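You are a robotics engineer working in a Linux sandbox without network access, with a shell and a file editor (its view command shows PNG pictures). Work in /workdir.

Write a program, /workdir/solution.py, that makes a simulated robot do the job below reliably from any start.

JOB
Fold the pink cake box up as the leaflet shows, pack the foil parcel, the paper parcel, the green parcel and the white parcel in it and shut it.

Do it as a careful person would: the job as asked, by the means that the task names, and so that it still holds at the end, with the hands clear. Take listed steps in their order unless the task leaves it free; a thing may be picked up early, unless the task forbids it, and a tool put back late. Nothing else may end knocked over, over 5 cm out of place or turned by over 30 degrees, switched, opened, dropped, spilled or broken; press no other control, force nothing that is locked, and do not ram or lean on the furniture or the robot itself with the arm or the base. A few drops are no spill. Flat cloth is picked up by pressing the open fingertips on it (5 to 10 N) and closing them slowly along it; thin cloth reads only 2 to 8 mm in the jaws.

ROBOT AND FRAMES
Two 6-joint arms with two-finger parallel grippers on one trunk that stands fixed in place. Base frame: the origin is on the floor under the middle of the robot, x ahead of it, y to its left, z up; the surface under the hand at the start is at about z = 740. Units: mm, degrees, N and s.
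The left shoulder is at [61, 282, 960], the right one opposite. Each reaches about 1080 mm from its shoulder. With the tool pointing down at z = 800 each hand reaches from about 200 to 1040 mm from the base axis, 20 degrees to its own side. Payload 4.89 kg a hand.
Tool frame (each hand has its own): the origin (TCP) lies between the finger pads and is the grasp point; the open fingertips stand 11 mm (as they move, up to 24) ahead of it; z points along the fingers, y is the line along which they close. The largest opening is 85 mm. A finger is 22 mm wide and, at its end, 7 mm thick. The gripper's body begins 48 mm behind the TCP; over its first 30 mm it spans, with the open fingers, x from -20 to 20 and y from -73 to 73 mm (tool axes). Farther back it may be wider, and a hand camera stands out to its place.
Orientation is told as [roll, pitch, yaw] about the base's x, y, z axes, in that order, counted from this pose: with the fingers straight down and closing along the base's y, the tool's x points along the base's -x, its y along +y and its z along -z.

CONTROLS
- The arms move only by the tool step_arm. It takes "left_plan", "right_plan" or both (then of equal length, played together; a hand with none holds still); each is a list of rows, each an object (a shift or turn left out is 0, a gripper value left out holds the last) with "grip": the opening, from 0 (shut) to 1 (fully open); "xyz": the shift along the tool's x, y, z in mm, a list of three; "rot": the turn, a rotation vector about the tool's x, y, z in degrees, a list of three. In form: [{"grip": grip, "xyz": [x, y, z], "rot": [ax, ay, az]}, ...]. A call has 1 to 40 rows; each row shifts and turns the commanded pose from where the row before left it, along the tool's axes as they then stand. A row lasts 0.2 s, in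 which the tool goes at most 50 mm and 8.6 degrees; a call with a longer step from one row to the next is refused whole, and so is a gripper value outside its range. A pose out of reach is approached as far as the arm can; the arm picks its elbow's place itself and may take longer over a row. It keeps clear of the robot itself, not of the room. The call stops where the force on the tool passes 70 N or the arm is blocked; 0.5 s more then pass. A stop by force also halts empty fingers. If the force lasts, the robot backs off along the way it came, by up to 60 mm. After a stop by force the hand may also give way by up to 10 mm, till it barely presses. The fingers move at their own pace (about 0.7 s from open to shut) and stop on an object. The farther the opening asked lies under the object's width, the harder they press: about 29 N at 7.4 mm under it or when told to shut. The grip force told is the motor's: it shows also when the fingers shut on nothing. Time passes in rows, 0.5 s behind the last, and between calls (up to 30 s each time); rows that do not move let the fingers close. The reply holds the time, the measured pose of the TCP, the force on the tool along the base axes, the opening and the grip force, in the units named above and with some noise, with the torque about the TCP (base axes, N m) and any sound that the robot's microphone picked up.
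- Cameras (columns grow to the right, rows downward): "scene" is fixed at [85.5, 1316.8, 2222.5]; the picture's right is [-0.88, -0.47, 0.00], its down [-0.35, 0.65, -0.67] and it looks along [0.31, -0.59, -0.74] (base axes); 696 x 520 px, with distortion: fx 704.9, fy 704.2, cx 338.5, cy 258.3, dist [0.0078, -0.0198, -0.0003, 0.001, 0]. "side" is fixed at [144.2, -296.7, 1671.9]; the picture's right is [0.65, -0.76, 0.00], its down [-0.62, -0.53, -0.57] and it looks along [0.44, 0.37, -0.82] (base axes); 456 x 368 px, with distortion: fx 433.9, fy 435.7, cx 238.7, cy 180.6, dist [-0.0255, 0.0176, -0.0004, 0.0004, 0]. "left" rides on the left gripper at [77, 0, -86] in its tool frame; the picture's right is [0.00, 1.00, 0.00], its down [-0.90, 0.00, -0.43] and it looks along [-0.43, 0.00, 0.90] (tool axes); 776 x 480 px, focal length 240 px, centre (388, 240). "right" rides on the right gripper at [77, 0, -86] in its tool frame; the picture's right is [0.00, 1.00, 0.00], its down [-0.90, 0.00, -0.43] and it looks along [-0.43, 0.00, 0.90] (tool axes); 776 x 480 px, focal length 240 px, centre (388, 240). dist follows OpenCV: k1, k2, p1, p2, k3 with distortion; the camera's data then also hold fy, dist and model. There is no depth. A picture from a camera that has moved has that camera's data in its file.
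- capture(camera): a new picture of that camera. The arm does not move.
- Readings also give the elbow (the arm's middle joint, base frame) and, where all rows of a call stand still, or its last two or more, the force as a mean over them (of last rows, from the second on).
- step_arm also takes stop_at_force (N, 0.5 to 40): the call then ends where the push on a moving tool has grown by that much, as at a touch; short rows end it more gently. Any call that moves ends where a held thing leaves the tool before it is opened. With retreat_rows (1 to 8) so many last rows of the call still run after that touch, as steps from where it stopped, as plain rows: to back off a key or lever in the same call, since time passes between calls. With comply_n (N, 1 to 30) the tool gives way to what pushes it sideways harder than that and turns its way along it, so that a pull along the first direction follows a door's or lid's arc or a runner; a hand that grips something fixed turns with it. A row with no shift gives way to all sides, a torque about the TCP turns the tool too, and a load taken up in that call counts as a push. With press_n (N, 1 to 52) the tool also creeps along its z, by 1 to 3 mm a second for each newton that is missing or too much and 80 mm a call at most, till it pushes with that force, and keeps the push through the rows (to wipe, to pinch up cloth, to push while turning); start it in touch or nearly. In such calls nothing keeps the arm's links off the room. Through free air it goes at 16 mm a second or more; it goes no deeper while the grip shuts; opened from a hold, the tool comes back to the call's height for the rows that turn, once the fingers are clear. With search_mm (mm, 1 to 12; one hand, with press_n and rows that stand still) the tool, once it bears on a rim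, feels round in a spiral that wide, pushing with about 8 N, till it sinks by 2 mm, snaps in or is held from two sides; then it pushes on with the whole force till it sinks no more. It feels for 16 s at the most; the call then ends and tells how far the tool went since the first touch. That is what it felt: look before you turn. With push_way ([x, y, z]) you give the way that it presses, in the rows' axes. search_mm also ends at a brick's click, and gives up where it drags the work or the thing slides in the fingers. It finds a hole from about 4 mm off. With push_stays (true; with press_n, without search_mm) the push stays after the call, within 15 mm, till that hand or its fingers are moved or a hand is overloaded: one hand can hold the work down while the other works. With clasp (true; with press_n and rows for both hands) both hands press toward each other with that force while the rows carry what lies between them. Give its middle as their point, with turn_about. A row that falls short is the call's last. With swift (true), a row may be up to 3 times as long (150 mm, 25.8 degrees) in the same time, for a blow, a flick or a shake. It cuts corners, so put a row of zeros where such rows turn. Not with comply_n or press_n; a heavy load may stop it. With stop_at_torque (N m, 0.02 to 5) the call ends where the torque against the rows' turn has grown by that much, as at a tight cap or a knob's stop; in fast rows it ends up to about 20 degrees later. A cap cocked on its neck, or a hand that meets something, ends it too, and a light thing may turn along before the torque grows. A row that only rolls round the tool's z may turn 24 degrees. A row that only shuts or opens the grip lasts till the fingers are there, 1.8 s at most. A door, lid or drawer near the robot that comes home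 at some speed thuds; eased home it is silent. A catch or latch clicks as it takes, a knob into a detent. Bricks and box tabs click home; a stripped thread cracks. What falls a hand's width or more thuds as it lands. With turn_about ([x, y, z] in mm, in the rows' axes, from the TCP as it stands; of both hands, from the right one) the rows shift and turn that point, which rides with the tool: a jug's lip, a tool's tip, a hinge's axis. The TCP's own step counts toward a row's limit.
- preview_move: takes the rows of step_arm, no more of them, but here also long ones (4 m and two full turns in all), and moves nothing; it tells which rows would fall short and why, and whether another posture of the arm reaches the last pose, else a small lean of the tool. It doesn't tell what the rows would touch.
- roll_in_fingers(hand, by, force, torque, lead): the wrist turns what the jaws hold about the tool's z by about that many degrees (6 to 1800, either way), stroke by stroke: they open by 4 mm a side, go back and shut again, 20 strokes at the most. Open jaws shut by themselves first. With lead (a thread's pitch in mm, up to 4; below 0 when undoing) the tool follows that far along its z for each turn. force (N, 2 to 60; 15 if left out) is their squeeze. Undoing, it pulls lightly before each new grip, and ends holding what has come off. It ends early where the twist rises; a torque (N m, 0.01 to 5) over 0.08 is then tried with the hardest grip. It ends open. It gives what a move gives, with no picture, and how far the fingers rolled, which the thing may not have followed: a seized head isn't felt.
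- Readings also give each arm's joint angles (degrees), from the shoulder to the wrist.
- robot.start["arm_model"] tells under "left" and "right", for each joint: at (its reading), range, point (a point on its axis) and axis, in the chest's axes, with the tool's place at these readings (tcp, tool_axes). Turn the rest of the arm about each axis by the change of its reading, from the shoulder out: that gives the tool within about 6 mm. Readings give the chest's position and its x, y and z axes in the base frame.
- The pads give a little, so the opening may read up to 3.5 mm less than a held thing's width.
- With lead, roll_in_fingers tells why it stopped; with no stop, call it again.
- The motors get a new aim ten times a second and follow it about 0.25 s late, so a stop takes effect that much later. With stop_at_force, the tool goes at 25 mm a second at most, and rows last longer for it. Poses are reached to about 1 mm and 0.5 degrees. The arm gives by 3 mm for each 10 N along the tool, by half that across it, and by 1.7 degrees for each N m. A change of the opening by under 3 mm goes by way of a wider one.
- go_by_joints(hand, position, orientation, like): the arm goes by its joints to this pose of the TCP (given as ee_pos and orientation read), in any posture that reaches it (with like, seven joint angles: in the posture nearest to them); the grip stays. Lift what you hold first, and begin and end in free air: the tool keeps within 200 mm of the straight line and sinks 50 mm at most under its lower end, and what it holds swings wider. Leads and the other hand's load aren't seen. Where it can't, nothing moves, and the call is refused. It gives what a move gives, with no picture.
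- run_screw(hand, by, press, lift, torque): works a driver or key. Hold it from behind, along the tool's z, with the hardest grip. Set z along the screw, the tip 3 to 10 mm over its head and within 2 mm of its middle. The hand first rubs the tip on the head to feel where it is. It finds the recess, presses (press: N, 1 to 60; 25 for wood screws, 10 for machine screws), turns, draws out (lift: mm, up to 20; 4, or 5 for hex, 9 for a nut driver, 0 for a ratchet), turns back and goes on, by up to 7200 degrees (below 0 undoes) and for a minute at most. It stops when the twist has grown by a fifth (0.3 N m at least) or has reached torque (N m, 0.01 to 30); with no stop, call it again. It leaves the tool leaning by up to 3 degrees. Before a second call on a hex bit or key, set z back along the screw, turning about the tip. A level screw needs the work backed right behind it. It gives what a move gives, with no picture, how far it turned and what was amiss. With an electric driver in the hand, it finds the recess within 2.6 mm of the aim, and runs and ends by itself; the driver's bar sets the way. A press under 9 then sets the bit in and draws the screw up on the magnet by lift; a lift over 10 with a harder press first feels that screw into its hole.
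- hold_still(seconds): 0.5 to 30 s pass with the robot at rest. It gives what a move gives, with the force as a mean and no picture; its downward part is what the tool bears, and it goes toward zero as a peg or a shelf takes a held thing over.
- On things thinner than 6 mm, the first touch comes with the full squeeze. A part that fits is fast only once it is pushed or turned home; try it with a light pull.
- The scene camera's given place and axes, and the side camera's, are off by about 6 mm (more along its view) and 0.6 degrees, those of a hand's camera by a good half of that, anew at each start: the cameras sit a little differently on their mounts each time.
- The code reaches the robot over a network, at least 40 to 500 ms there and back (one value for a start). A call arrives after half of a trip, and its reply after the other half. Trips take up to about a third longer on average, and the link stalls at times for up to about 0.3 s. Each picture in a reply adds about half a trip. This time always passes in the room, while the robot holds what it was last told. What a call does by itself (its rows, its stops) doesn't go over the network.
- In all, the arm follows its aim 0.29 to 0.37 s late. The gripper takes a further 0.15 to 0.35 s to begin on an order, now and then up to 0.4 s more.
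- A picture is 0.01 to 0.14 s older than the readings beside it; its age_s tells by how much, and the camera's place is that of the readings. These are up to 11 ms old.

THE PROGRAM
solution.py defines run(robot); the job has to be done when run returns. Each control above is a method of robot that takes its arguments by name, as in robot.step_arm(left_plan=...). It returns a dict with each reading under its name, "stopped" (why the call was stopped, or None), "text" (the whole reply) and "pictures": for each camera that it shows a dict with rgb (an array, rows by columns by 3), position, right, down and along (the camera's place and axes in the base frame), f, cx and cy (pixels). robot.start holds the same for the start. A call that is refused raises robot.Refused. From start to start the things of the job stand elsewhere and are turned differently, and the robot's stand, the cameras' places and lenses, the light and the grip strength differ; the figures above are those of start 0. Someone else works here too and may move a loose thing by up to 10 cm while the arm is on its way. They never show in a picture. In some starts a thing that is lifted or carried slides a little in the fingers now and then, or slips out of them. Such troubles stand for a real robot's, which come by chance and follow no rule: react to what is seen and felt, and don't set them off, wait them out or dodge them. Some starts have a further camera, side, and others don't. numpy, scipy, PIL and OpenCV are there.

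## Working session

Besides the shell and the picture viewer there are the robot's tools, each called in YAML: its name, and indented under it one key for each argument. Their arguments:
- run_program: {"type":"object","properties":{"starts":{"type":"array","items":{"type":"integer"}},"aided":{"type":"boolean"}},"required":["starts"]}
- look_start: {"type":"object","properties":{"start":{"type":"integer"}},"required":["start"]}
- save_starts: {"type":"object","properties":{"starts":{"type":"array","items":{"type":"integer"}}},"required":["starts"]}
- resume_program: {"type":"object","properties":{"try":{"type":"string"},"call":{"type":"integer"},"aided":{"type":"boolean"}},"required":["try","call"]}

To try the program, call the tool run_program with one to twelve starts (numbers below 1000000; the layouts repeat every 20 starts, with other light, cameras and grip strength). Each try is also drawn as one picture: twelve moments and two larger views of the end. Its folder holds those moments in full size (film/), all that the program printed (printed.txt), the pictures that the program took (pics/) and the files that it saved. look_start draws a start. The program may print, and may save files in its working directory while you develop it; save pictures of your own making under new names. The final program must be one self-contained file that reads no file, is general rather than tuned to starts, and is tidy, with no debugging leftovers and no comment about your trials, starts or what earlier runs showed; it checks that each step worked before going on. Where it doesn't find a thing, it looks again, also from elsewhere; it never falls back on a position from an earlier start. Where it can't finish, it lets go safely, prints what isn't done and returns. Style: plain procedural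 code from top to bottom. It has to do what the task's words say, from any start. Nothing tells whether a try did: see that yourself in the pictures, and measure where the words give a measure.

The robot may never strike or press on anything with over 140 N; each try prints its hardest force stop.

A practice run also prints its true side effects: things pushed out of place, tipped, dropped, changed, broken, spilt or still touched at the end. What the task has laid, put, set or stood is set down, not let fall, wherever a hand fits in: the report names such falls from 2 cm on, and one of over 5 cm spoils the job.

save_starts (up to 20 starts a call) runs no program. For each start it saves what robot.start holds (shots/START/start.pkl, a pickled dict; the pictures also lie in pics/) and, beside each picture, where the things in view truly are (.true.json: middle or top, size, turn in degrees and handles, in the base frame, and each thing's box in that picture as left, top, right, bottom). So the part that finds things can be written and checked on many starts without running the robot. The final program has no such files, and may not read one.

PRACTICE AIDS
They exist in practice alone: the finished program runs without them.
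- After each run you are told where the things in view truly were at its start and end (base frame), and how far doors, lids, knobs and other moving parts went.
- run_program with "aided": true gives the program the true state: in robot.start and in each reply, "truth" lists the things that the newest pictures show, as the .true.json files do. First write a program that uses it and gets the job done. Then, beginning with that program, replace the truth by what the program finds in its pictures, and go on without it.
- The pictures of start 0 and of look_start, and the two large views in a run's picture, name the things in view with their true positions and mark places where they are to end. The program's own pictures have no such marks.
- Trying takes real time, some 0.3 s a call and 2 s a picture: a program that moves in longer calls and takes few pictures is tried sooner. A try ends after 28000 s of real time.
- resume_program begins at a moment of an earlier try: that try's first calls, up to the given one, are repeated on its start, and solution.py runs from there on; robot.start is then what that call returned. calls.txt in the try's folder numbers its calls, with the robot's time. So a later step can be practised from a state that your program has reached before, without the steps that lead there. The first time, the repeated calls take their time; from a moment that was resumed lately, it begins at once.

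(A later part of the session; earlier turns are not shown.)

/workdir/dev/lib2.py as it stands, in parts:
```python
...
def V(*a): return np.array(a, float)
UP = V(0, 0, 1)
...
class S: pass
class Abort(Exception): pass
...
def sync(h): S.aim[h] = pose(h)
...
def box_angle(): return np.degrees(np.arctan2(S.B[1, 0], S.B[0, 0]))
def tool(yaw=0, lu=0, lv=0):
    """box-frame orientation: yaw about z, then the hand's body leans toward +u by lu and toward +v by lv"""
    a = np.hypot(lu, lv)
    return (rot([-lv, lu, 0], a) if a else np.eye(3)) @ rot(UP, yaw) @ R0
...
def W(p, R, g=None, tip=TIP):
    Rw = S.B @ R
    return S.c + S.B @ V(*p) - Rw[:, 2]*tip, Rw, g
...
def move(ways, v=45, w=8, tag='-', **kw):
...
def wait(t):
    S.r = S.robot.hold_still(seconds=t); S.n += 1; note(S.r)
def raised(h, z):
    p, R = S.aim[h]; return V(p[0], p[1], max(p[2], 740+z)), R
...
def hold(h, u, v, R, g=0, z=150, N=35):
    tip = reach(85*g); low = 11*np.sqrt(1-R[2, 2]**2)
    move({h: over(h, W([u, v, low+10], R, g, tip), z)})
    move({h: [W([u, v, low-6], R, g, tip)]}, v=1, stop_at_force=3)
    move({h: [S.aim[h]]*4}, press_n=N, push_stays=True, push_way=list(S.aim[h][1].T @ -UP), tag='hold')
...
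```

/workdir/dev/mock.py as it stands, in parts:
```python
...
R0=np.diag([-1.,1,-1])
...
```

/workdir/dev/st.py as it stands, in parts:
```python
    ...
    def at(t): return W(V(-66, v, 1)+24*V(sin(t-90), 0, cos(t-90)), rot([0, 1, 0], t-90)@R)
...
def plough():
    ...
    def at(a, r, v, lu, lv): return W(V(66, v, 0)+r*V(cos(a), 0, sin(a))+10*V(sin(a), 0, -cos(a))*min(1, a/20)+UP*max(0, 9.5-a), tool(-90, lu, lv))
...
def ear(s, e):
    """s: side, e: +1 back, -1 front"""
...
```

```bash
cd /workdir && ls && cat B L && wc -l dev/*.py
```

```text
B
L
dev
pics
runs
shots
solution.py
start0
#!/bin/bash
# usage: B FROM 'statements'
cd /workdir; { echo "FROM = $1"; cat dev/lib2.py dev/st.py dev/x.py; echo "def run(robot):"; echo "    begin(robot)"; echo "    try:"; echo -e "        $2"; echo "    except Abort: log('ABORT', S.r['left_joint angles'], S.r['right_joint angles'])"; } > solution.py
#!/bin/bash
for d in $(ls -d /workdir/runs/*/ | tail -${1:-1}); do echo $d; sed -e 's/stopped in row \([0-9]*\) ([a-z ]*): the force on the tool changed by as much as was asked; the commanded pose now lies on the row.s line, as far along as the tool got/TOUCH\1/g' -e 's/  */ /g' -e 's/\[ /[/g' -e 's/the commanded pose is now the measured one//' $d/log.txt | cut -c1-240; done
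   19 dev/e1.py
    9 dev/e2.py
   26 dev/e3.py
   43 dev/e4.py
   15 dev/e5.py
   32 dev/e6.py
   12 dev/e7.py
   49 dev/kin.py
   26 dev/layouts.py
   17 dev/lib0.py
   92 dev/lib1.py
  119 dev/lib2.py
   62 dev/mock.py
   13 dev/pk.py
   81 dev/st.py
   20 dev/topdown.py
    4 dev/x.py
  639 total
```

```bash
cd /workdir && cat dev/lib2.py && cat dev/st.py && cat dev/x.py
```

```text
import numpy as np, cv2, json, pickle
from scipy.spatial.transform import Rotation as Rot
np.set_printoptions(precision=1, suppress=True, linewidth=160)
R0 = np.diag([-1.0, 1.0, -1.0])
LOG = open('log.txt', 'w')
def log(*a): print(*a, file=LOG, flush=True)
def V(*a): return np.array(a, float)
UP = V(0, 0, 1)
def sin(a): return np.sin(np.radians(a))
def cos(a): return np.cos(np.radians(a))
def rot(axis, deg): return Rot.from_rotvec(np.array(axis, float)/np.linalg.norm(axis)*deg, degrees=True).as_matrix()
def ori2R(o): return Rot.from_euler('xyz', o, degrees=True).as_matrix() @ R0
class S: pass
class Abort(Exception): pass
HAND = {1: 'left', -1: 'right'}
def begin(robot):
    S.robot = robot; S.r = robot.start; S.aim = {}; S.n = FROM; S.T = {}; S.now = {}
    note(robot.start)
    if 'left_ee_pos' not in S.r: S.r = robot.hold_still(seconds=0.5); S.n += 1
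    for h in ('left', 'right'): sync(h)
def note(r):
    if 'truth' in r:
        S.now = {t['name'].replace('pink cake box ', ''): t for t in r['truth']}
        S.T.update(S.now)
def pose(h): return np.array(S.r[h+'_ee_pos'], float), ori2R(S.r[h+'_orientation'])
def sync(h): S.aim[h] = pose(h)
def short(n): return ''.join(w[0] for w in n.split()).upper() if n != 'lid' else 'LID'
def boxtxt():
    b = S.now.get('pink cake box')
    return f" box{b['centre'][0]:.0f},{b['centre'][1]:.0f},{b['centre'][2]:.0f} {b['yaw']+90:.0f} t{b['tilt']}" if b else ''
def angles(): return ' '.join(f"{short(n)}={t['now']:.0f}" for n, t in sorted(S.now.items()) if 'now' in t) + boxtxt()
WATCH = []; LAST = ['']
def newbox():
    t = boxtxt()
    if t in ('', LAST[0]): return ''
    LAST[0] = t; return t
def watch(): return ' '.join(f"{short(n)}={S.now[n]['now']:.0f}" for n in WATCH if n in S.now) + newbox()
def ang(n): return S.T[n]['now']
def set_box(c, a):
    S.c = V(c[0], c[1], 740); S.B = rot(UP, a)
PIV = {'front wall': (-66, 0), 'back wall': (66, 0), 'left outer wall': (0, 105.8), 'right outer wall': (0, -105.8)}
def locate(cam='scene'):
    cap(cam)
    if hasattr(S.robot, 'mock') and hasattr(S, 'c'): return
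    P = [(PIV[n], S.now[n]['pivot'][:2]) for n in PIV if n in S.now]
    for n, s in (('left', 1), ('right', -1)):
        if n+' wall top' in S.now and abs(S.T.get(n+' outer wall', {'now': 9})['now']) < 2: P.append(((0, s*169.7), S.now[n+' wall top']['pivot'][:2]))
    if 'tuck flap' in S.now and abs(S.T['back wall']['now']) < 2: P.append(((259.6, 0), S.now['tuck flap']['pivot'][:2]))
    A, Bp = (np.array([complex(*p[i]) for p in P]) for i in (0, 1))
    z = np.sum((Bp-Bp.mean())*np.conj(A-A.mean())); z /= abs(z); c = Bp.mean()-z*A.mean()
    set_box([c.real, c.imag], np.degrees(np.angle(z))); log('   located', S.c[:2], round(np.degrees(np.angle(z)), 1), len(P))
def box_angle(): return np.degrees(np.arctan2(S.B[1, 0], S.B[0, 0]))
def tool(yaw=0, lu=0, lv=0):
    """box-frame orientation: yaw about z, then the hand's body leans toward +u by lu and toward +v by lv"""
    a = np.hypot(lu, lv)
    return (rot([-lv, lu, 0], a) if a else np.eye(3)) @ rot(UP, yaw) @ R0
TIP = 24.0
def reach(w): return np.interp(w, [0, 20, 40, 60, 85], [24, 23.3, 21.3, 17.8, 11])
def W(p, R, g=None, tip=TIP):
    Rw = S.B @ R
    return S.c + S.B @ V(*p) - Rw[:, 2]*tip, Rw, g
def tip_box(h, tip=None):
    p, R = pose(h); return S.B.T @ (p + R[:, 2]*(reach(S.r[h+'_width']) if tip is None else tip) - S.c)
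def force_box(h): return S.B.T @ V(*S.r[h+'_wrist_force'])
def dense(h, way, v, w):
    p, R = S.aim[h][:2]; out = []
    for wp in way:
        p1, R1 = wp[0], wp[1]; g = wp[2] if len(wp) > 2 else None
        rv = Rot.from_matrix(R.T @ R1).as_rotvec(degrees=True)
        n = int(max(1, np.ceil(np.linalg.norm(p1-p)/v), np.ceil(np.linalg.norm(rv)/w)))
        for i in range(1, n+1):
            out.append((p+(p1-p)*i/n, R @ Rot.from_rotvec(rv*i/n, degrees=True).as_matrix(), g))
        p, R = p1, R1
    return out
def move(ways, v=45, w=8, tag='-', **kw):
    D = {h: dense(h, way, v, w) for h, way in ways.items()}; ways = list(ways)
    n = max(map(len, D.values()))
    for h in D: D[h] += [D[h][-1]]*(n-len(D[h]))
    for k in range(0, n, 40):
        args = {}
        for h in D:
            p, R = S.aim[h]; rows = []
            for p1, R1, g in D[h][k:k+40]:
                row = {'xyz': (R.T @ (p1-p)).tolist(), 'rot': Rot.from_matrix(R.T @ R1).as_rotvec(degrees=True).tolist()}
                if g is not None: row['grip'] = float(g)
                rows.append(row); p, R = p1, R1
            args[h+'_plan'] = rows; S.aim[h] = (p, R)
        S.r = S.robot.step_arm(**args, **kw); S.n += 1; note(S.r)
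        extra = [l for l in S.r['text'].split('\n') if not any(l.startswith(x) for x in ('time', 'left_', 'right_', 'chest', 'left joints', 'right joints'))]
        extra = [e for e in extra if 'changed by as much' not in e and not e.startswith('stops so far')]
        if tag != '-' or extra: log(S.n, tag, *[f"{h[0]}:{tip_box(h).round().astype(int)} F{force_box(h)}"+(f" w{S.r[h+'_width']}" if 1 < S.r[h+'_width'] < 84 else '') for h in ways], *[e[:200] for e in extra], watch())
        if S.r['stopped'] and 'held thing left' in S.r['text']:
            for h in D: sync(h)
            return move({h: [D[h][-1]] for h in D}, v, w, tag, **kw)
        if S.r['stopped'] and 'changed by as much' not in S.r['text'] or 'out of reach' in S.r['text']: raise Abort()
        if S.r['stopped'] or 'press_n' in kw or 'comply_n' in kw or any('sound' not in e for e in extra):
            for h in D: sync(h)
            if S.r['stopped']: break
    return S.r['stopped']
def cap(cam, name=None, quiet=False):
    c = S.robot.capture(camera=cam); S.n += 1; note(c)
    if name: cv2.imwrite(f'{name}.jpg', c['pictures'][cam]['rgb'][..., ::-1])
    if 'truth' in c and not quiet: log(S.n, '   cap', cam, angles())
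    return c['pictures'][cam]
def wait(t):
    S.r = S.robot.hold_still(seconds=t); S.n += 1; note(S.r)
def raised(h, z):
    p, R = S.aim[h]; return V(p[0], p[1], max(p[2], 740+z)), R
def over(h, goal, z):
    """up to height z, across, and down to goal"""
    return [raised(h, z), (V(*goal[0][:2], 740+z), *goal[1:]), goal]
def hold(h, u, v, R, g=0, z=150, N=35):
    tip = reach(85*g); low = 11*np.sqrt(1-R[2, 2]**2)
    move({h: over(h, W([u, v, low+10], R, g, tip), z)})
    move({h: [W([u, v, low-6], R, g, tip)]}, v=1, stop_at_force=3)
    move({h: [S.aim[h]]*4}, press_n=N, push_stays=True, push_way=list(S.aim[h][1].T @ -UP), tag='hold')
def park(h, z=330):
    s = 1 if h == 'left' else -1
    move({h: over(h, (V(450, 260+s*330-(0 if s > 0 else 120), 740+z), R0), z)})
def pry(h, H, n, L, R, z=150, top=46):
    """friction lift of the flat flap with hinge point H, outward direction n and length L"""
    H = V(*H, 0); n = V(*n, 0); E = H+n*(L+11)
    move({h: over(h, W(E+n*8+UP*8, R, 0), z)})
    move({h: [W(E+n*7-UP*4, R)]}, v=0.5, stop_at_force=2)
    move({h: [W(E-n*8+UP*(tip_box(h)[2]-0.4), R)]}, v=0.4, stop_at_force=4, tag='edge')
    pw = list(S.aim[h][1].T @ S.B @ -n)
    move({h: [S.aim[h]]*3}, press_n=14, push_way=pw)
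    p = tip_box(h)
    move({h: [W(p+L*(n*(cos(a)-1)+UP*sin(a)), R) for a in np.linspace(0, top, 35)[1:]]}, v=3, press_n=14, push_way=pw, tag='pried')
def arc(H, n, R, a, r=50):
    """pose in which the shut finger bears on the underside of a flap that stands at angle a"""
    H = V(*H, 0); n = V(*n, 0); off = np.interp(a, [90, 150, 180], [11, 11, 2])
    return W(H+n*(r*cos(a)+off*sin(a))+UP*(2+r*sin(a)+np.interp(a, [20, 90, 150, 180], [-11, 0, 3, 2])), R)
def front_wall():
    WATCH[:] = ['front wall']; v = -55; H = (-66, v); n = (-1, 0)
    hold('left', 45, v, tool(90 if box_angle() < 40 else -90, 32, 0))
    pry('right', H, n, 63, tool(0), z=100)
    move({'right': [arc(H, n, tool(0), a) for a in range(70, 111, 10)]}, v=6, tag='up')
    wait(5)
    move({'right': [arc(H, n, tool(0), a) for a in range(90, 49, -10)]+[W([-130, v, 80], tool(0))]}, v=12, tag='ease')
    move({'left': [raised('left', 200), (V(480, 560, 1100), R0)]})
def carry(c, a, fold=False):
    WATCH[:] = ['front wall', 'left front ear']; h = 'right'; v = -40; R = tool(90 if box_angle() < 40 else -90)
    u = -66-31*cos(ang('front wall'))
    move({h: over(h, W([u, v, 25], R, 1), 110)})
    move({h: [W([u, v, 25], R, 0)]*3}, tag='pinch')
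    c0 = S.c+S.B@V(u+66+70, 0, 0); a0 = box_angle(); way = []
    set_box(c, a); c1 = S.c+S.B@V(70, 0, 0)
    for k in np.linspace(0, 1, 25):
        ak = a0+k*(a-a0); set_box(c0+k*(c1-c0)-70*V(cos(ak), sin(ak), 0), ak); way.append(W([-66, v, 25], R))
    move({h: way}, v=20, w=6, tag='carried')
    def at(t): return W(V(-66, v, 1)+24*V(sin(t-90), 0, cos(t-90)), rot([0, 1, 0], t-90)@R)
    if fold:
        move({h: [at(t) for t in (100, 110, 120, 128, 136)]}, w=5, tag='over'); wait(30)
        move({h: [at(t) for t in (120, 105, 90, 82)]}, w=5, tag='back')
    move({h: [(*S.aim[h], 0.5)]*3}, tag='open')
    move({h: [raised(h, 120)]})
def back_wall():
    WATCH[:] = ['back wall', 'lid', 'right lid wing', 'right back ear', 'box']
    move({'right': [W([-60, -200, 130], tool(0), 0), W([150, -230, 130], tool(-90))]})
    hold('left', 212, -15, tool(0, -10, 15))
    pry('right', (212, -97.5), (0, -1), 57.5, tool(-90), top=46)
    move({'right': [W([212, -195, 40], tool(-90))]}, v=6)
    hold('left', 0, 0, tool(0, -15, 20), z=80)
def plough():
    WATCH[:] = ['back wall', 'lid', 'right lid wing', 'tuck flap']
    def at(a, r, v, lu, lv): return W(V(66, v, 0)+r*V(cos(a), 0, sin(a))+10*V(sin(a), 0, -cos(a))*min(1, a/20)+UP*max(0, 9.5-a), tool(-90, lu, lv))
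    move({'right': [W([212, -185, 40], tool(-90, 0, -38)), at(0, 146, -180, 0, -38)]}, v=10)
    move({'right': [at(1, 146, -140, 0, -38)]}, v=5, stop_at_force=8, tag='in')
    for k in ((0, 146, -125, 0, -50), (3, 146, -110, 0, -50), (8, 146, -98, 0, -52), (18, 148, -96, 3, -53), (30, 150, -96, 10, -53), (45, 150, -96, 20, -52), (60, 150, -96, 30, -48), (75, 150, -96, 35, -45), (90, 145, -92, 35, -42), (92, 60, -60, 30, -20), (100, 52, -50, 25, -15)):
        move({'right': [at(*k)]}, v=6, tag=f'plough{k[0]}')
    move({'right': [at(85, 52, -60, 30, -15)]}, v=12, tag='ease')
    hold('left', 0, 205, tool(-90, 0, 20), g=1, z=120)
    f = lambda a: at(a, 52, -40, 25, -10)
    move({'right': [f(a) for a in range(90, 136, 9)]}, v=12, tag='over')
    wait(30)
    move({'right': [f(a) for a in range(126, 80, -9)]+[W([135, -60, 50], tool(-90, 25, -15))]}, v=12, tag='back')
    move({'right': [W([135, -215, 60], tool(-45, 15, -38)), W([0, -300, 200], tool(0))]})
    move({'left': [raised('left', 200), (V(480, 560, 1100), R0)]})
def ear(s, e):
    """s: side, e: +1 back, -1 front"""
    h = HAND[s]; wall = ('back' if e > 0 else 'front'); name = f'{h} {wall} ear'; WATCH[:] = [name, wall+' wall', 'lid', h+' lid wing', 'box']
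    phi = ang(wall+' wall'); up = V(e*cos(phi), 0, sin(phi)); inw = V(-e*sin(phi), 0, cos(phi)); out = V(0, s, 0)
    def at(a, r=45):
        d = out*cos(a)+inw*sin(a); nn = out*sin(a)-inw*cos(a)
        if e > 0: R = tool(0, np.interp(a, [0, 40, 90, 150], [10, -5, -20, -25]), s*np.interp(a, [0, 60, 120, 170], [38, 35, 15, 5]))
        else: R = tool(0, np.interp(a, [0, 90, 150], [-15, 0, 10]), s*np.interp(a, [0, 90, 170], [10, 15, 5]))
        return W(V(e*66, s*103.5, 1)+up*17+d*r+nn*(1+np.hypot(11*nn[0], 7*nn[1])), R, 0)
    p = at(-20, 52); q = (p[0]+S.B@V(0, s*70, 40), p[1], 0)
    move({h: over(h, q, 110)+[p]})
    move({h: [at(a, np.interp(a, [0, 60], [52, 45])) for a in range(0, 91, 10)]}, v=12, tag='ear90')
    move({h: [at(a) for a in range(100, 171, 10)]}, v=12, tag='ear170')
    wait(15)
    move({h: [at(a) for a in range(160, 49, -10)]}, v=12, tag='back')
    move({h: [(S.aim[h][0]+S.B@V(0, s*50, 70), S.aim[h][1])]})
def ears():
    hold('right', 0, -205, tool(90, 0, -20), g=1, z=120)
    ear(1, -1); ear(1, 1)
    hold('left', 0, 205, tool(-90, 0, 20), g=1)
    ear(-1, -1); ear(-1, 1)
def test():
    for a, N, rate, v in ((60, 4, 0.1, 20), (30, 8, 0.1, 20), (0, 4, 0.2, 20), (30, 3, 0.1, 7), (0, 6, 0.06, 25)):
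        a0 = np.degrees(np.arctan2(S.B[1, 0], S.B[0, 0])); log('try', round(a0), a, N, rate, v)
        drag('left', (500, 220), a, (20, 0), N, rate, v, 1)
```

```bash
cd /workdir && ./L 2 | tail -40; ls runs/020*/ runs/020*/film; cat dev/mock.py dev/pk.py dev/x.py
```

```text
16 pinch r:[-76 -41 26] F[-0.4 -0.1 4.6] w2.0 FW=89 LFE=-0 box546,188,741 90 t0
17 carried r:[-67 -37 26] F[-0.1 -1.5 2.3] w2.0 FW=90 LFE=-0 box480,243,741 -20 t0
18 over r:[-50 -37 18] F[-0.9 0.5 3.9] w2.0 FW=137 LFE=-0 box479,243,741 -20 t0
20 back r:[-70 -36 25] F[-1.3 -0. 3.6] w2.0 FW=82 LFE=-0 box481,243,741 -20 t0
21 open r:[-70 -36 28] F[0.4 -0.4 -0.2] w42.7 FW=81 LFE=-0 box480,243,741 -20 t0
23 cap scene BW=-0 FW=81 LFE=-0 LOW=0 LWT=-0 RBE=0 RFE=-0 RIW=-0 ROW=0 RWT=-0 box480,243,741 -20 t0
27 hold l:[213 -16 3] F[-8.2 -1.6 34.5] BW=-0 LID=0 RLW=0 RBE=0 box481,243,741 -20 t0
30 edge r:[211 -162 0] F[-3.1 -1.8 1.4] BW=-0 LID=0 RLW=0 RBE=0
32 pried r:[212 -138 44] F[-0.7 -6.2 6.3] BW=-0 LID=0 RLW=56 RBE=0
36 hold l:[2 1 5] F[0.3 -1.7 35.1] BW=0 RLW=25 RBE=0
38 in r:[211 -139 8] F[-0.3 -1.5 -0.1] BW=0 LID=-0 RLW=32 RBE=0
39 plough0 r:[212 -125 8] F[0. -1.2 1.3] BW=0 LID=-0 RLW=38 RBE=0
40 plough3 r:[211 -110 11] F[0.1 0. -0.4] BW=3 LID=1 RLW=43 RBE=0 box481,244,741 -20 t0
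41 plough7 r:[211 -98 14] F[0.7 -2.4 -0.8] BW=8 LID=4 RLW=46 RBE=0
42 plough14 r:[208 -84 27] F[0.6 -3.2 -1.5] BW=15 LID=8 RLW=53 RBE=0
43 plough30 r:[196 -75 62] F[0.5 -2.5 -1.3] BW=30 LID=8 RLW=59 RBE=0 box481,244,741 -19 t0
44 plough45 r:[172 -71 90] F[-1. -3.4 -2.4] BW=43 LID=8 RLW=75 RBE=0 box482,244,741 -19 t0
45 plough60 r:[141 -72 107] F[3. -8.9 -0.3] BW=62 LID=-2 RLW=102 RBE=0 box482,245,741 -19 t0
46 plough75 r:[106 -69 103] F[5.3 -14.9 9.1] BW=91 LID=-30 RLW=127 RBE=0 box481,248,741 -15 t0
47 plough90 r:[78 -63 63] F[3.7 -16.3 6.7] BW=119 LID=-64 RLW=125 RBE=0 box484,254,741 -9 t0
48 plough100 r:[69 -64 56] F[2.5 -19.8 6.5] BW=132 LID=-72 RLW=128 RBE=0 box485,255,741 -8 t0
49 ease r:[80 -61 55] F[-1.7 -9. 8.6] BW=124 LID=-74 RLW=139 RBE=0
52 hold l:[0 204 4] F[-4.9 -7.2 34.4] BW=75 LID=-29 RLW=76 RBE=0 box432,296,741 -19 t0
53 over r:[36 -41 45] F[0.8 -2.6 1.3] BW=101 LID=-40 RLW=76 RBE=0 box433,297,759 -19 t7
55 over r:[35 -40 45] F[1. -4.3 1.8] BW=100 LID=-39 RLW=76 RBE=0 box434,297,760 -19 t7
57 over r:[36 -40 46] F[1.2 -4.8 3. ] BW=100 LID=-39 RLW=76 RBE=0 box434,297,759 -19 t7
59 over r:[36 -40 45] F[0.9 -4.7 3.1] BW=101 LID=-40 RLW=76 RBE=0 box435,297,759 -19 t7
61 back r:[134 -59 49] F[0.2 0.6 -0.9] LID=-30 RLW=76 RBE=0 box435,296,741 -19 t0
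63 cap scene BW=51 FW=80 LBE=-1 LFE=0 LIW=1 LLW=-1 LOW=-0 LWT=-1 LID=-34 RIW=-0 box435,296,741 -19 t0
65 pinch r:[-71 -36 24] F[-0.4 0.3 0. ] FW=80
66 carried r:[-66 -39 25] F[0. -0.4 0.3] FW=80
67 open r:[-66 -39 27] F[0.4 -0.3 -0.1] w42.8 FW=80
69 cap scene BW=51 FW=80 LBE=-1 LFE=0 LIW=1 LLW=-1 LOW=-0 LWT=-1 RBE=0 RLW=76 box435,296,741 -19 t0
/workdir/runs/020_start18/
37 cap scene BW=0 FW=81 LBE=0 LFE=-0 LOW=0 LWT=-0 RBE=0 RFE=-0 RLW=25 ROW=0 box481,243,741 -20 t0
 located [480.7 243.1] -20.2 5
39 in r:[212 -139 11] F[0.3 -0.6 0. ] BW=0 LID=-0 RLW=37 box481,243,741 -20 t0
40 plough0 r:[212 -124 10] F[0.7 0.1 0.2] BW=1 LID=0 RLW=39 TF=0
41 plough3 r:[212 -116 12] F[0.3 -0.2 0.2] stopped in row 3 (left hand): the force on the tool passed its limit at 70 N (the readings are from after the stop);  BW=3 LID=2 RLW=38 TF=0 box481,244,741 -19 t0
ABORT [-9.4, 21.7, 0.0, 141.4, 166.9, 65.3, -28.3] [16.5, 51.5, 0.0, 104.9, 191.8, 52.3, 139.0]
runs/020_start18/:
calls.txt
film
film.png
log.txt
pics
printed.txt
solution.py

runs/020_start18/film:
00_0s.png
01_12s.png
02_17s.png
03_32s.png
04_48s.png
05_62s.png
06_95s.png
07_109s.png
08_127s.png
09_145s.png
10_145s.png
11_155s.png
import sys, pickle, json, glob, os, numpy as np, runpy
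from scipy.spatial.transform import Rotation as Rot
sys.path.insert(0,'/workdir/dev'); import kin
R0=np.diag([-1.,1,-1])
LEAF={0:(790,408,817,800),1:(765,387,670,790),2:(726,380,716,758),3:(744,457,712,800),4:(765,398,817,793),5:(800,300,705,705),6:(870,380,824,800),7:(772,390,670,790),8:(678,310,800,723),9:(782,268,635,670),10:(688,460,688,800),11:(850,398,800,800),12:(782,380,860,800),13:(726,300,691,723),14:(667,440,597,800),15:(688,408,618,800),16:(755,373,726,800),17:(688,352,670,716),18:(712,387,625,772),19:(810,345,842,772)}
def leafd(p,start):
    l=np.array(LEAF[start],float); e=l[2:]-l[:2]; e/=np.linalg.norm(e); d=p[:2]-l[:2]; a=d@e; b=d@[e[1],-e[0]]; z=p[2]-740
    return np.hypot(max(-a,0),max((0.5*z-b)*0.894,z-265,0)) if (a<0 or 0.5*z>b or z>265) else -1
class Mock:
    class Refused(Exception): pass
    def __init__(s,start):
        s.no=start; s.start=pickle.load(open(f'/workdir/shots/{start}/start.pkl','rb')); T={}
        for f in glob.glob(f'/workdir/shots/{start}/pics/*.true.json'):
            for t in json.load(open(f))['things']: T[t['name']]=t
        b=T['pink cake box']; a=np.radians(b['yaw']+90); c=np.array(b['centre'])
        if os.environ.get('BOX'): x,y,a=map(float,os.environ['BOX'].split(',')); c=np.array([x,y,741]); a=np.radians(a)
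        Bm=np.array([[np.cos(a),-np.sin(a),0],[np.sin(a),np.cos(a),0],[0,0,1]])
        PIV={'front wall':(-66,0),'back wall':(66,0),'left outer wall':(0,105.8),'right outer wall':(0,-105.8)}
        for n in ['front wall','back wall','lid','tuck flap']+[a+b for a in('left ','right ') for b in('front ear','back ear','outer wall','inner wall','wall top','lid wing')]:
            T['pink cake box '+n]=dict(name='pink cake box '+n,now=0 if n=='lid' else 80,pivot=list(c+Bm@[*PIV.get(n,(0,0)),0]),centre=list(c))
        s.start['truth']=list(T.values()); s.r={k:v for k,v in s.start.items() if k not in('pictures','arm_model')}; s.n=0
        s.P={h:(np.array(s.r[h+'_ee_pos']),Rot.from_euler('xyz',s.r[h+'_orientation'],degrees=True).as_matrix()@R0) for h in('left','right')}
        s.q={h:np.array(s.r[h+'_joint angles'])[kin.IDX] for h in s.P}
    def out(s):
        s.n+=1
        for h,(p,R) in s.P.items():
            s.r[h+'_ee_pos']=list(p); s.r[h+'_orientation']=list(Rot.from_matrix(R@R0).as_euler('xyz',degrees=True)); s.r[h+'_joint angles']=list(np.insert(s.q[h],2,0))
        return dict(s.r,text='time: 0',stopped=None,pictures={})
    def step_arm(s,left_plan=None,right_plan=None,**kw):
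        plans={h:p for h,p in(('left',left_plan),('right',right_plan)) if p}; n=len(list(plans.values())[0]); assert n<=40; W={}
        def warn(k,v,*m):
            if k not in W or v<W[k][0]: W[k]=(round(float(v)),*m)
        for i in range(n):
            for h,pl in plans.items():
                row=pl[i]; p,R=s.P[h]; d=np.array(row.get('xyz',[0,0,0.])); w=np.array(row.get('rot',[0,0,0.]))
                assert np.linalg.norm(d)<=50 and (np.linalg.norm(w)<=8.6 or np.linalg.norm(w[:2])<1e-3),(d,w)
                if 'stop_at_force' in kw and i>n*0.45: continue
                s.P[h]=(p+R@d,R@Rot.from_rotvec(w,degrees=True).as_matrix())
                if 'grip' in row: assert 0<=row['grip']<=1; s.r[h+'_width']=85*row['grip']
                s.q[h],e,m=kin.ik(h,*s.P[h],s.q[h])
                if e>1: warn(h+' reach',-e)
                if m.min()<4: warn(h+' joint',m.min(),int(m.argmin()))
                if abs(np.sin(np.radians(s.q[h][4])))<0.25: warn(h+' wrist-sing',s.q[h][4])
            if i%2==0 or i==n-1 or n<12:
                C={h:kin.capsules(h,s.q[h],s.r[h+'_width']) for h in s.P}
                g=kin.gap(C['left'],C['right'])
                if g[0]<28: warn("gap",*g)
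                for h in plans:
                    g=kin.selfgap(C[h])
                    if g[0]<15: warn(h+' self',*g)
                    g=min((leafd(p,s.no)-c[2],k) for k,c in C[h].items() for p in np.linspace(c[0],c[1],5))
                    if g[0]<15: warn(h+' leaflet',*g)
                    g=kin.low(C[h])
                    if g[0]<5: warn(h+' low',*g)
        if W: print('call',s.n+1,W)
        return s.out()
    def hold_still(s,seconds): return s.out()
    def capture(s,camera): s.n+=1; return dict(pictures={camera:s.start['pictures'][camera]},truth=s.start['truth'])
    mock=True
if __name__=='__main__':
    os.makedirs('/tmp/mock',exist_ok=True); os.chdir('/tmp/mock')
    runpy.run_path('/workdir/solution.py')['run'](Mock(int(sys.argv[1]))); print('mock ok')
import sys,os; sys.path.insert(0,'/workdir/dev'); import kin
os.makedirs('/tmp/mock',exist_ok=True); os.chdir('/tmp/mock'); FROM=0
exec(open('/workdir/dev/lib2.py').read())
LAY={0:(616,230,-9),1:(466,247,55),2:(435,213,-25),3:(491,273,7),4:(575,193,-23),5:(451,199,-1),6:(550,264,16),7:(567,245,99),8:(494,174,2),9:(479,164,-30),10:(551,243,125),11:(482,299,-13),12:(512,260,-31),13:(422,107,-34),14:(470,261,-18),15:(450,220,-21),16:(555,188,102),17:(409,170,-16),18:(545,197,90),19:(557,260,-26)}
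def C(h,p,R,w=0,q=None,world=False):
    if not world: p,R,_=W(p,R,None,reach(w))
    n=2
    if q is None: q=kin.q0(h); n=5
    p0,Rz,_,_=kin.fk(h,q); rv=Rot.from_matrix(Rz.T@R).as_rotvec()
    for t in np.linspace(0,1,n)[1:]: q,e,m=kin.ik(h,p0+(p-p0)*t,Rz@Rot.from_rotvec(rv*t).as_matrix(),q)
    c=kin.capsules(h,q,w)
    return c,min((round(m.min()*5),'j%d'%m.argmin()+h[0]),(99 if e<1 else -round(e),'reach'+h[0]),(round(kin.selfgap(c)[0])+10,'self'+h[0])),q
def G(a,b): g=kin.gap(a,b); return round(g[0]),g[1]+'/'+g[2]
def test():
    for a, N, rate, v in ((60, 4, 0.1, 20), (30, 8, 0.1, 20), (0, 4, 0.2, 20), (30, 3, 0.1, 7), (0, 6, 0.06, 25)):
        a0 = np.degrees(np.arctan2(S.B[1, 0], S.B[0, 0])); log('try', round(a0), a, N, rate, v)
        drag('left', (500, 220), a, (20, 0), N, rate, v, 1)
```

View /workdir/start0/pics/000_scene.png

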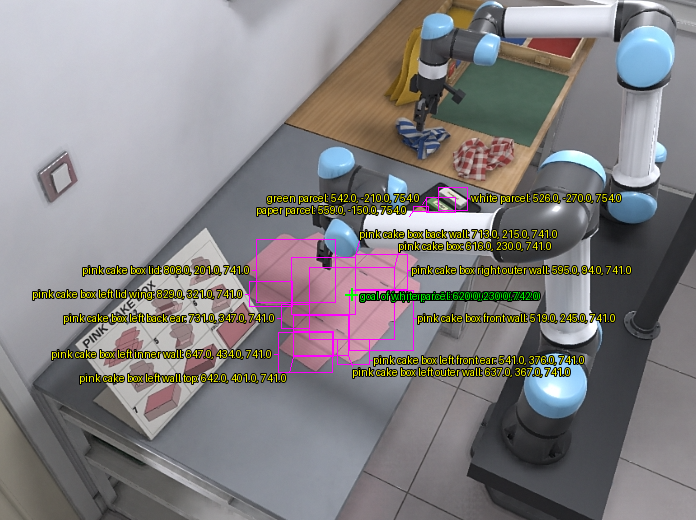

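```bash
cd /workdir && tail -5 runs/020*/printed.txt; tail -6 runs/020*/calls.txt | cut -c1-300; grep -h -i "hardest\|force stop" runs/*/printed.txt | cut -c1-200
```

```text
36 144.5 s step_arm
37 144.7 s capture
38 148.4 s step_arm
39 151.1 s step_arm
40 153.5 s step_arm
41 155.0 s step_arm
```

View /workdir/runs/020_start18/film/11_155s.png

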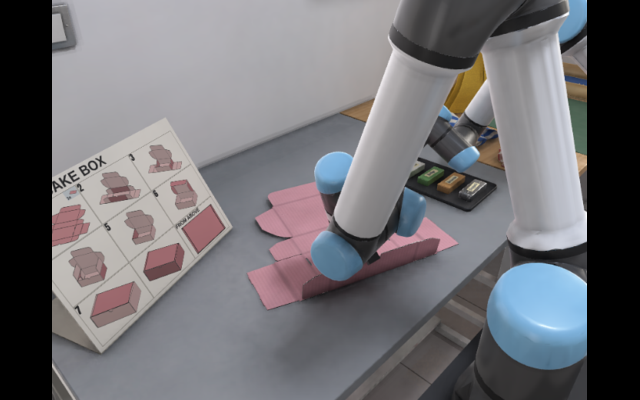

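```bash
cd /workdir && python3 - <<'E'
s=open('dev/lib2.py').read()
s=s.replace("""        if S.r['stopped'] and 'changed by as much' not in S.r['text'] or 'out of reach' in S.r['text']: raise Abort()
""","""        if S.r['stopped'] and 'passed its limit' in S.r['text'] and S.overloads < 3:
            S.overloads += 1; rest = {}
            for h in ('left', 'right'): sync(h)
            for h in D:
                i = k+int(np.argmin([np.linalg.norm(d[0]-S.aim[h][0]) for d in D[h][k:k+40]])); rest[h] = D[h][i:]
            if S.holder and S.holder[0] not in D: press(*S.holder)
            return move(rest, v, w, tag, **kw)
        if S.r['stopped'] and 'changed by as much' not in S.r['text'] or 'out of reach' in S.r['text']: raise Abort()
""")
s=s.replace("S.now = {}\n    note","S.now = {}; S.overloads = 0; S.holder = None\n    note")
s=s.replace("""    move({h: [S.aim[h]]*4}, press_n=N, push_stays=True, push_way=list(S.aim[h][1].T @ -UP), tag='hold')
""","""    press(h, N)
def press(h, N):
    move({h: [S.aim[h]]*4}, press_n=N, push_stays=True, push_way=list(S.aim[h][1].T @ -UP), tag='hold'); S.holder = (h, N)
""")
s=s.replace("    n = max(map(len, D.values()))\n","    n = max(map(len, D.values()))\n    if S.holder and S.holder[0] in D: S.holder = None\n")
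s=s.replace("z=150, N=35)","z=150, N=20)")
open('dev/lib2.py','w').write(s)
s=open('dev/st.py').read()
s=s.replace("hold('left', 45, v, tool(90 if box_angle() < 40 else -90, 32, 0))","hold('left', 45, v, tool(90 if box_angle() < 40 else -90, 32, 0), N=30)")
s=s.replace("hold('left', 212, -15, tool(0, -10, 15))","hold('left', 212, -15, tool(0, -10, 15), N=30)")
s=s.replace("    hold('left', 0, 0, tool(0, -15, 20), z=80)\ndef plough():\n","def plough():\n    hold('left', -25, 0, tool(0, -15, 20), z=80)\n")
a=s.index("    move({'right': [at(85, 52, -60, 30, -15)]}"); b=s.index("def ear(s, e)")
s=s[:a]+"""    f = lambda a: at(a, 52, -50, 25, -15)
    move({'right': [f(a) for a in range(109, 137, 9)]}, v=12, tag='over')
    wait(30)
    move({'right': [f(a) for a in range(126, 80, -9)]+[W([125, -60, 40], tool(-90, 35, -20))]}, v=12, tag='back')
    move({'right': [W([135, -215, 60], tool(-90, 25, -40)), W([60, -300, 200], tool(-45))]})
    move({'left': [raised('left', 200), (V(480, 560, 1100), R0)]})
"""+s[b:]
open('dev/st.py','w').write(s)
E
./B 33 "locate(); plough(); locate(); carry((510,280),0); locate(); ears(); locate()"; BOX=480,243,-20 python3 dev/mock.py 18
```

```text
mock ok
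```

resume_program:
  try: "019_start18"
  call: 33
  aided: true

```text
start 18: the program ran to its end; ended at 366 s after 60 calls; force stops 0; side effects: cake box left inner is still touched; picture: runs/021_start18/film.png
truly, at the start (base frame, mm): pink cake box middle [545.0, 197.0, 741.0], turned 0.0 degrees; foil parcel middle [434.0, -179.0, 754.0], turned -87.0 degrees; pink cake box inside top [545.0, 201.0, 742.0], turned 0.0 degrees; paper parcel middle [496.0, -174.0, 754.0], turned -88.0 degrees; green parcel middle [558.0, -169.0, 754.0], turned -89.0 degrees; white parcel middle [620.0, -164.0, 754.0], turned -90.0 degrees; pink cake box right outer wall middle [683.0, 196.0, 741.0], turned to 0.0 degrees (shut 90.0, open 0.0); pink cake box right wall top middle [718.0, 196.0, 741.0], turned to 0.0 degrees (shut 90.0, open 0.0); pink cake box right back ear middle [679.0, 292.0, 741.0], turned to 0.0 degrees (shut 90.0, open 0.0); pink cake box right inner wall middle [751.0, 196.0, 741.0], turned to 0.0 degrees (shut 90.0, open 0.0); pink cake box right front ear middle [678.0, 99.0, 741.0], turned to -0.0 degrees (shut 90.0, open 0.0); serving tray middle [527.0, -172.0, 745.0], turned -88.0 degrees; pink cake box back wall middle [546.0, 295.0, 741.0], turned to -0.0 degrees (shut 90.0, open 0.0); pink cake box front wall middle [545.0, 99.0, 741.0], turned to 0.0 degrees (shut 90.0, open 0.0); pink cake box right lid wing middle [668.0, 393.0, 741.0], turned to 0.0 degrees (shut 90.0, open 0.0); pink cake box lid middle [546.0, 391.0, 741.0], turned to 0.0 degrees (shut 90.0, open 0.0)
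truly, at the end (base frame, mm): pink cake box middle [510.0, 280.0, 741.0], turned -90.0 degrees; foil parcel middle [434.0, -179.0, 754.0], turned -87.0 degrees; pink cake box inside top [514.0, 280.0, 742.0], turned -90.0 degrees; paper parcel middle [496.0, -174.0, 754.0], turned -88.0 degrees; green parcel middle [558.0, -169.0, 754.0], turned -89.0 degrees; white parcel middle [620.0, -164.0, 754.0], turned -90.0 degrees; pink cake box left inner wall middle [511.0, 486.0, 741.0], turned to 0.3 degrees (shut 90.0, open 0.0); pink cake box left wall top middle [511.0, 452.0, 741.0], turned to -0.3 degrees (shut 90.0, open 0.0); pink cake box left outer wall middle [511.0, 418.0, 741.0], turned to -0.0 degrees (shut 90.0, open 0.0); pink cake box right lid wing middle [638.0, 160.0, 857.0], turned to 25.3 degrees (shut 90.0, open 0.0); pink cake box right inner wall middle [510.0, 74.0, 741.0], turned to 0.2 degrees (shut 90.0, open 0.0); pink cake box right wall top middle [510.0, 107.0, 741.0], turned to -0.2 degrees (shut 90.0, open 0.0); pink cake box left front ear middle [461.0, 376.0, 779.0], turned to 103.0 degrees (shut 90.0, open 0.0); pink cake box right back ear middle [567.0, 183.0, 782.0], turned to 102.8 degrees (shut 90.0, open 0.0); pink cake box left back ear middle [567.0, 377.0, 782.0], turned to 100.9 degrees (shut 90.0, open 0.0); pink cake box right outer wall middle [510.0, 142.0, 741.0], turned to 0.0 degrees (shut 90.0, open 0.0)
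truly, parts that move: pink cake box right outer wall turns from 90 (shut) to 0 (open) degrees: 0 at the start, 0 to 0.1 on the way, 0 at the end; pink cake box right wall top turns from 90 (shut) to 0 (open) degrees: 0 at the start, -0.2 to 0 on the way, -0.2 at the end; pink cake box right back ear turns from 90 (shut) to 0 (open) degrees: 0 at the start, 0 to 170.8 on the way, 102.8 at the end; pink cake box right inner wall turns from 90 (shut) to 0 (open) degrees: 0 at the start, 0 to 0.2 on the way, 0.2 at the end; pink cake box right front ear turns from 90 (shut) to 0 (open) degrees: -0 at the start, -0 to 172 on the way, 103.5 at the end; pink cake box back wall turns from 90 (shut) to 0 (open) degrees: -0 at the start, -0.1 to 126.6 on the way, 59.3 at the end; pink cake box front wall turns from 90 (shut) to 0 (open) degrees: 0 at the start, 0 to 136.6 on the way, 70.3 at the end; pink cake box right lid wing turns from 90 (shut) to 0 (open) degrees: 0 at the start, 0 to 56.1 on the way, 25.3 at the end
```

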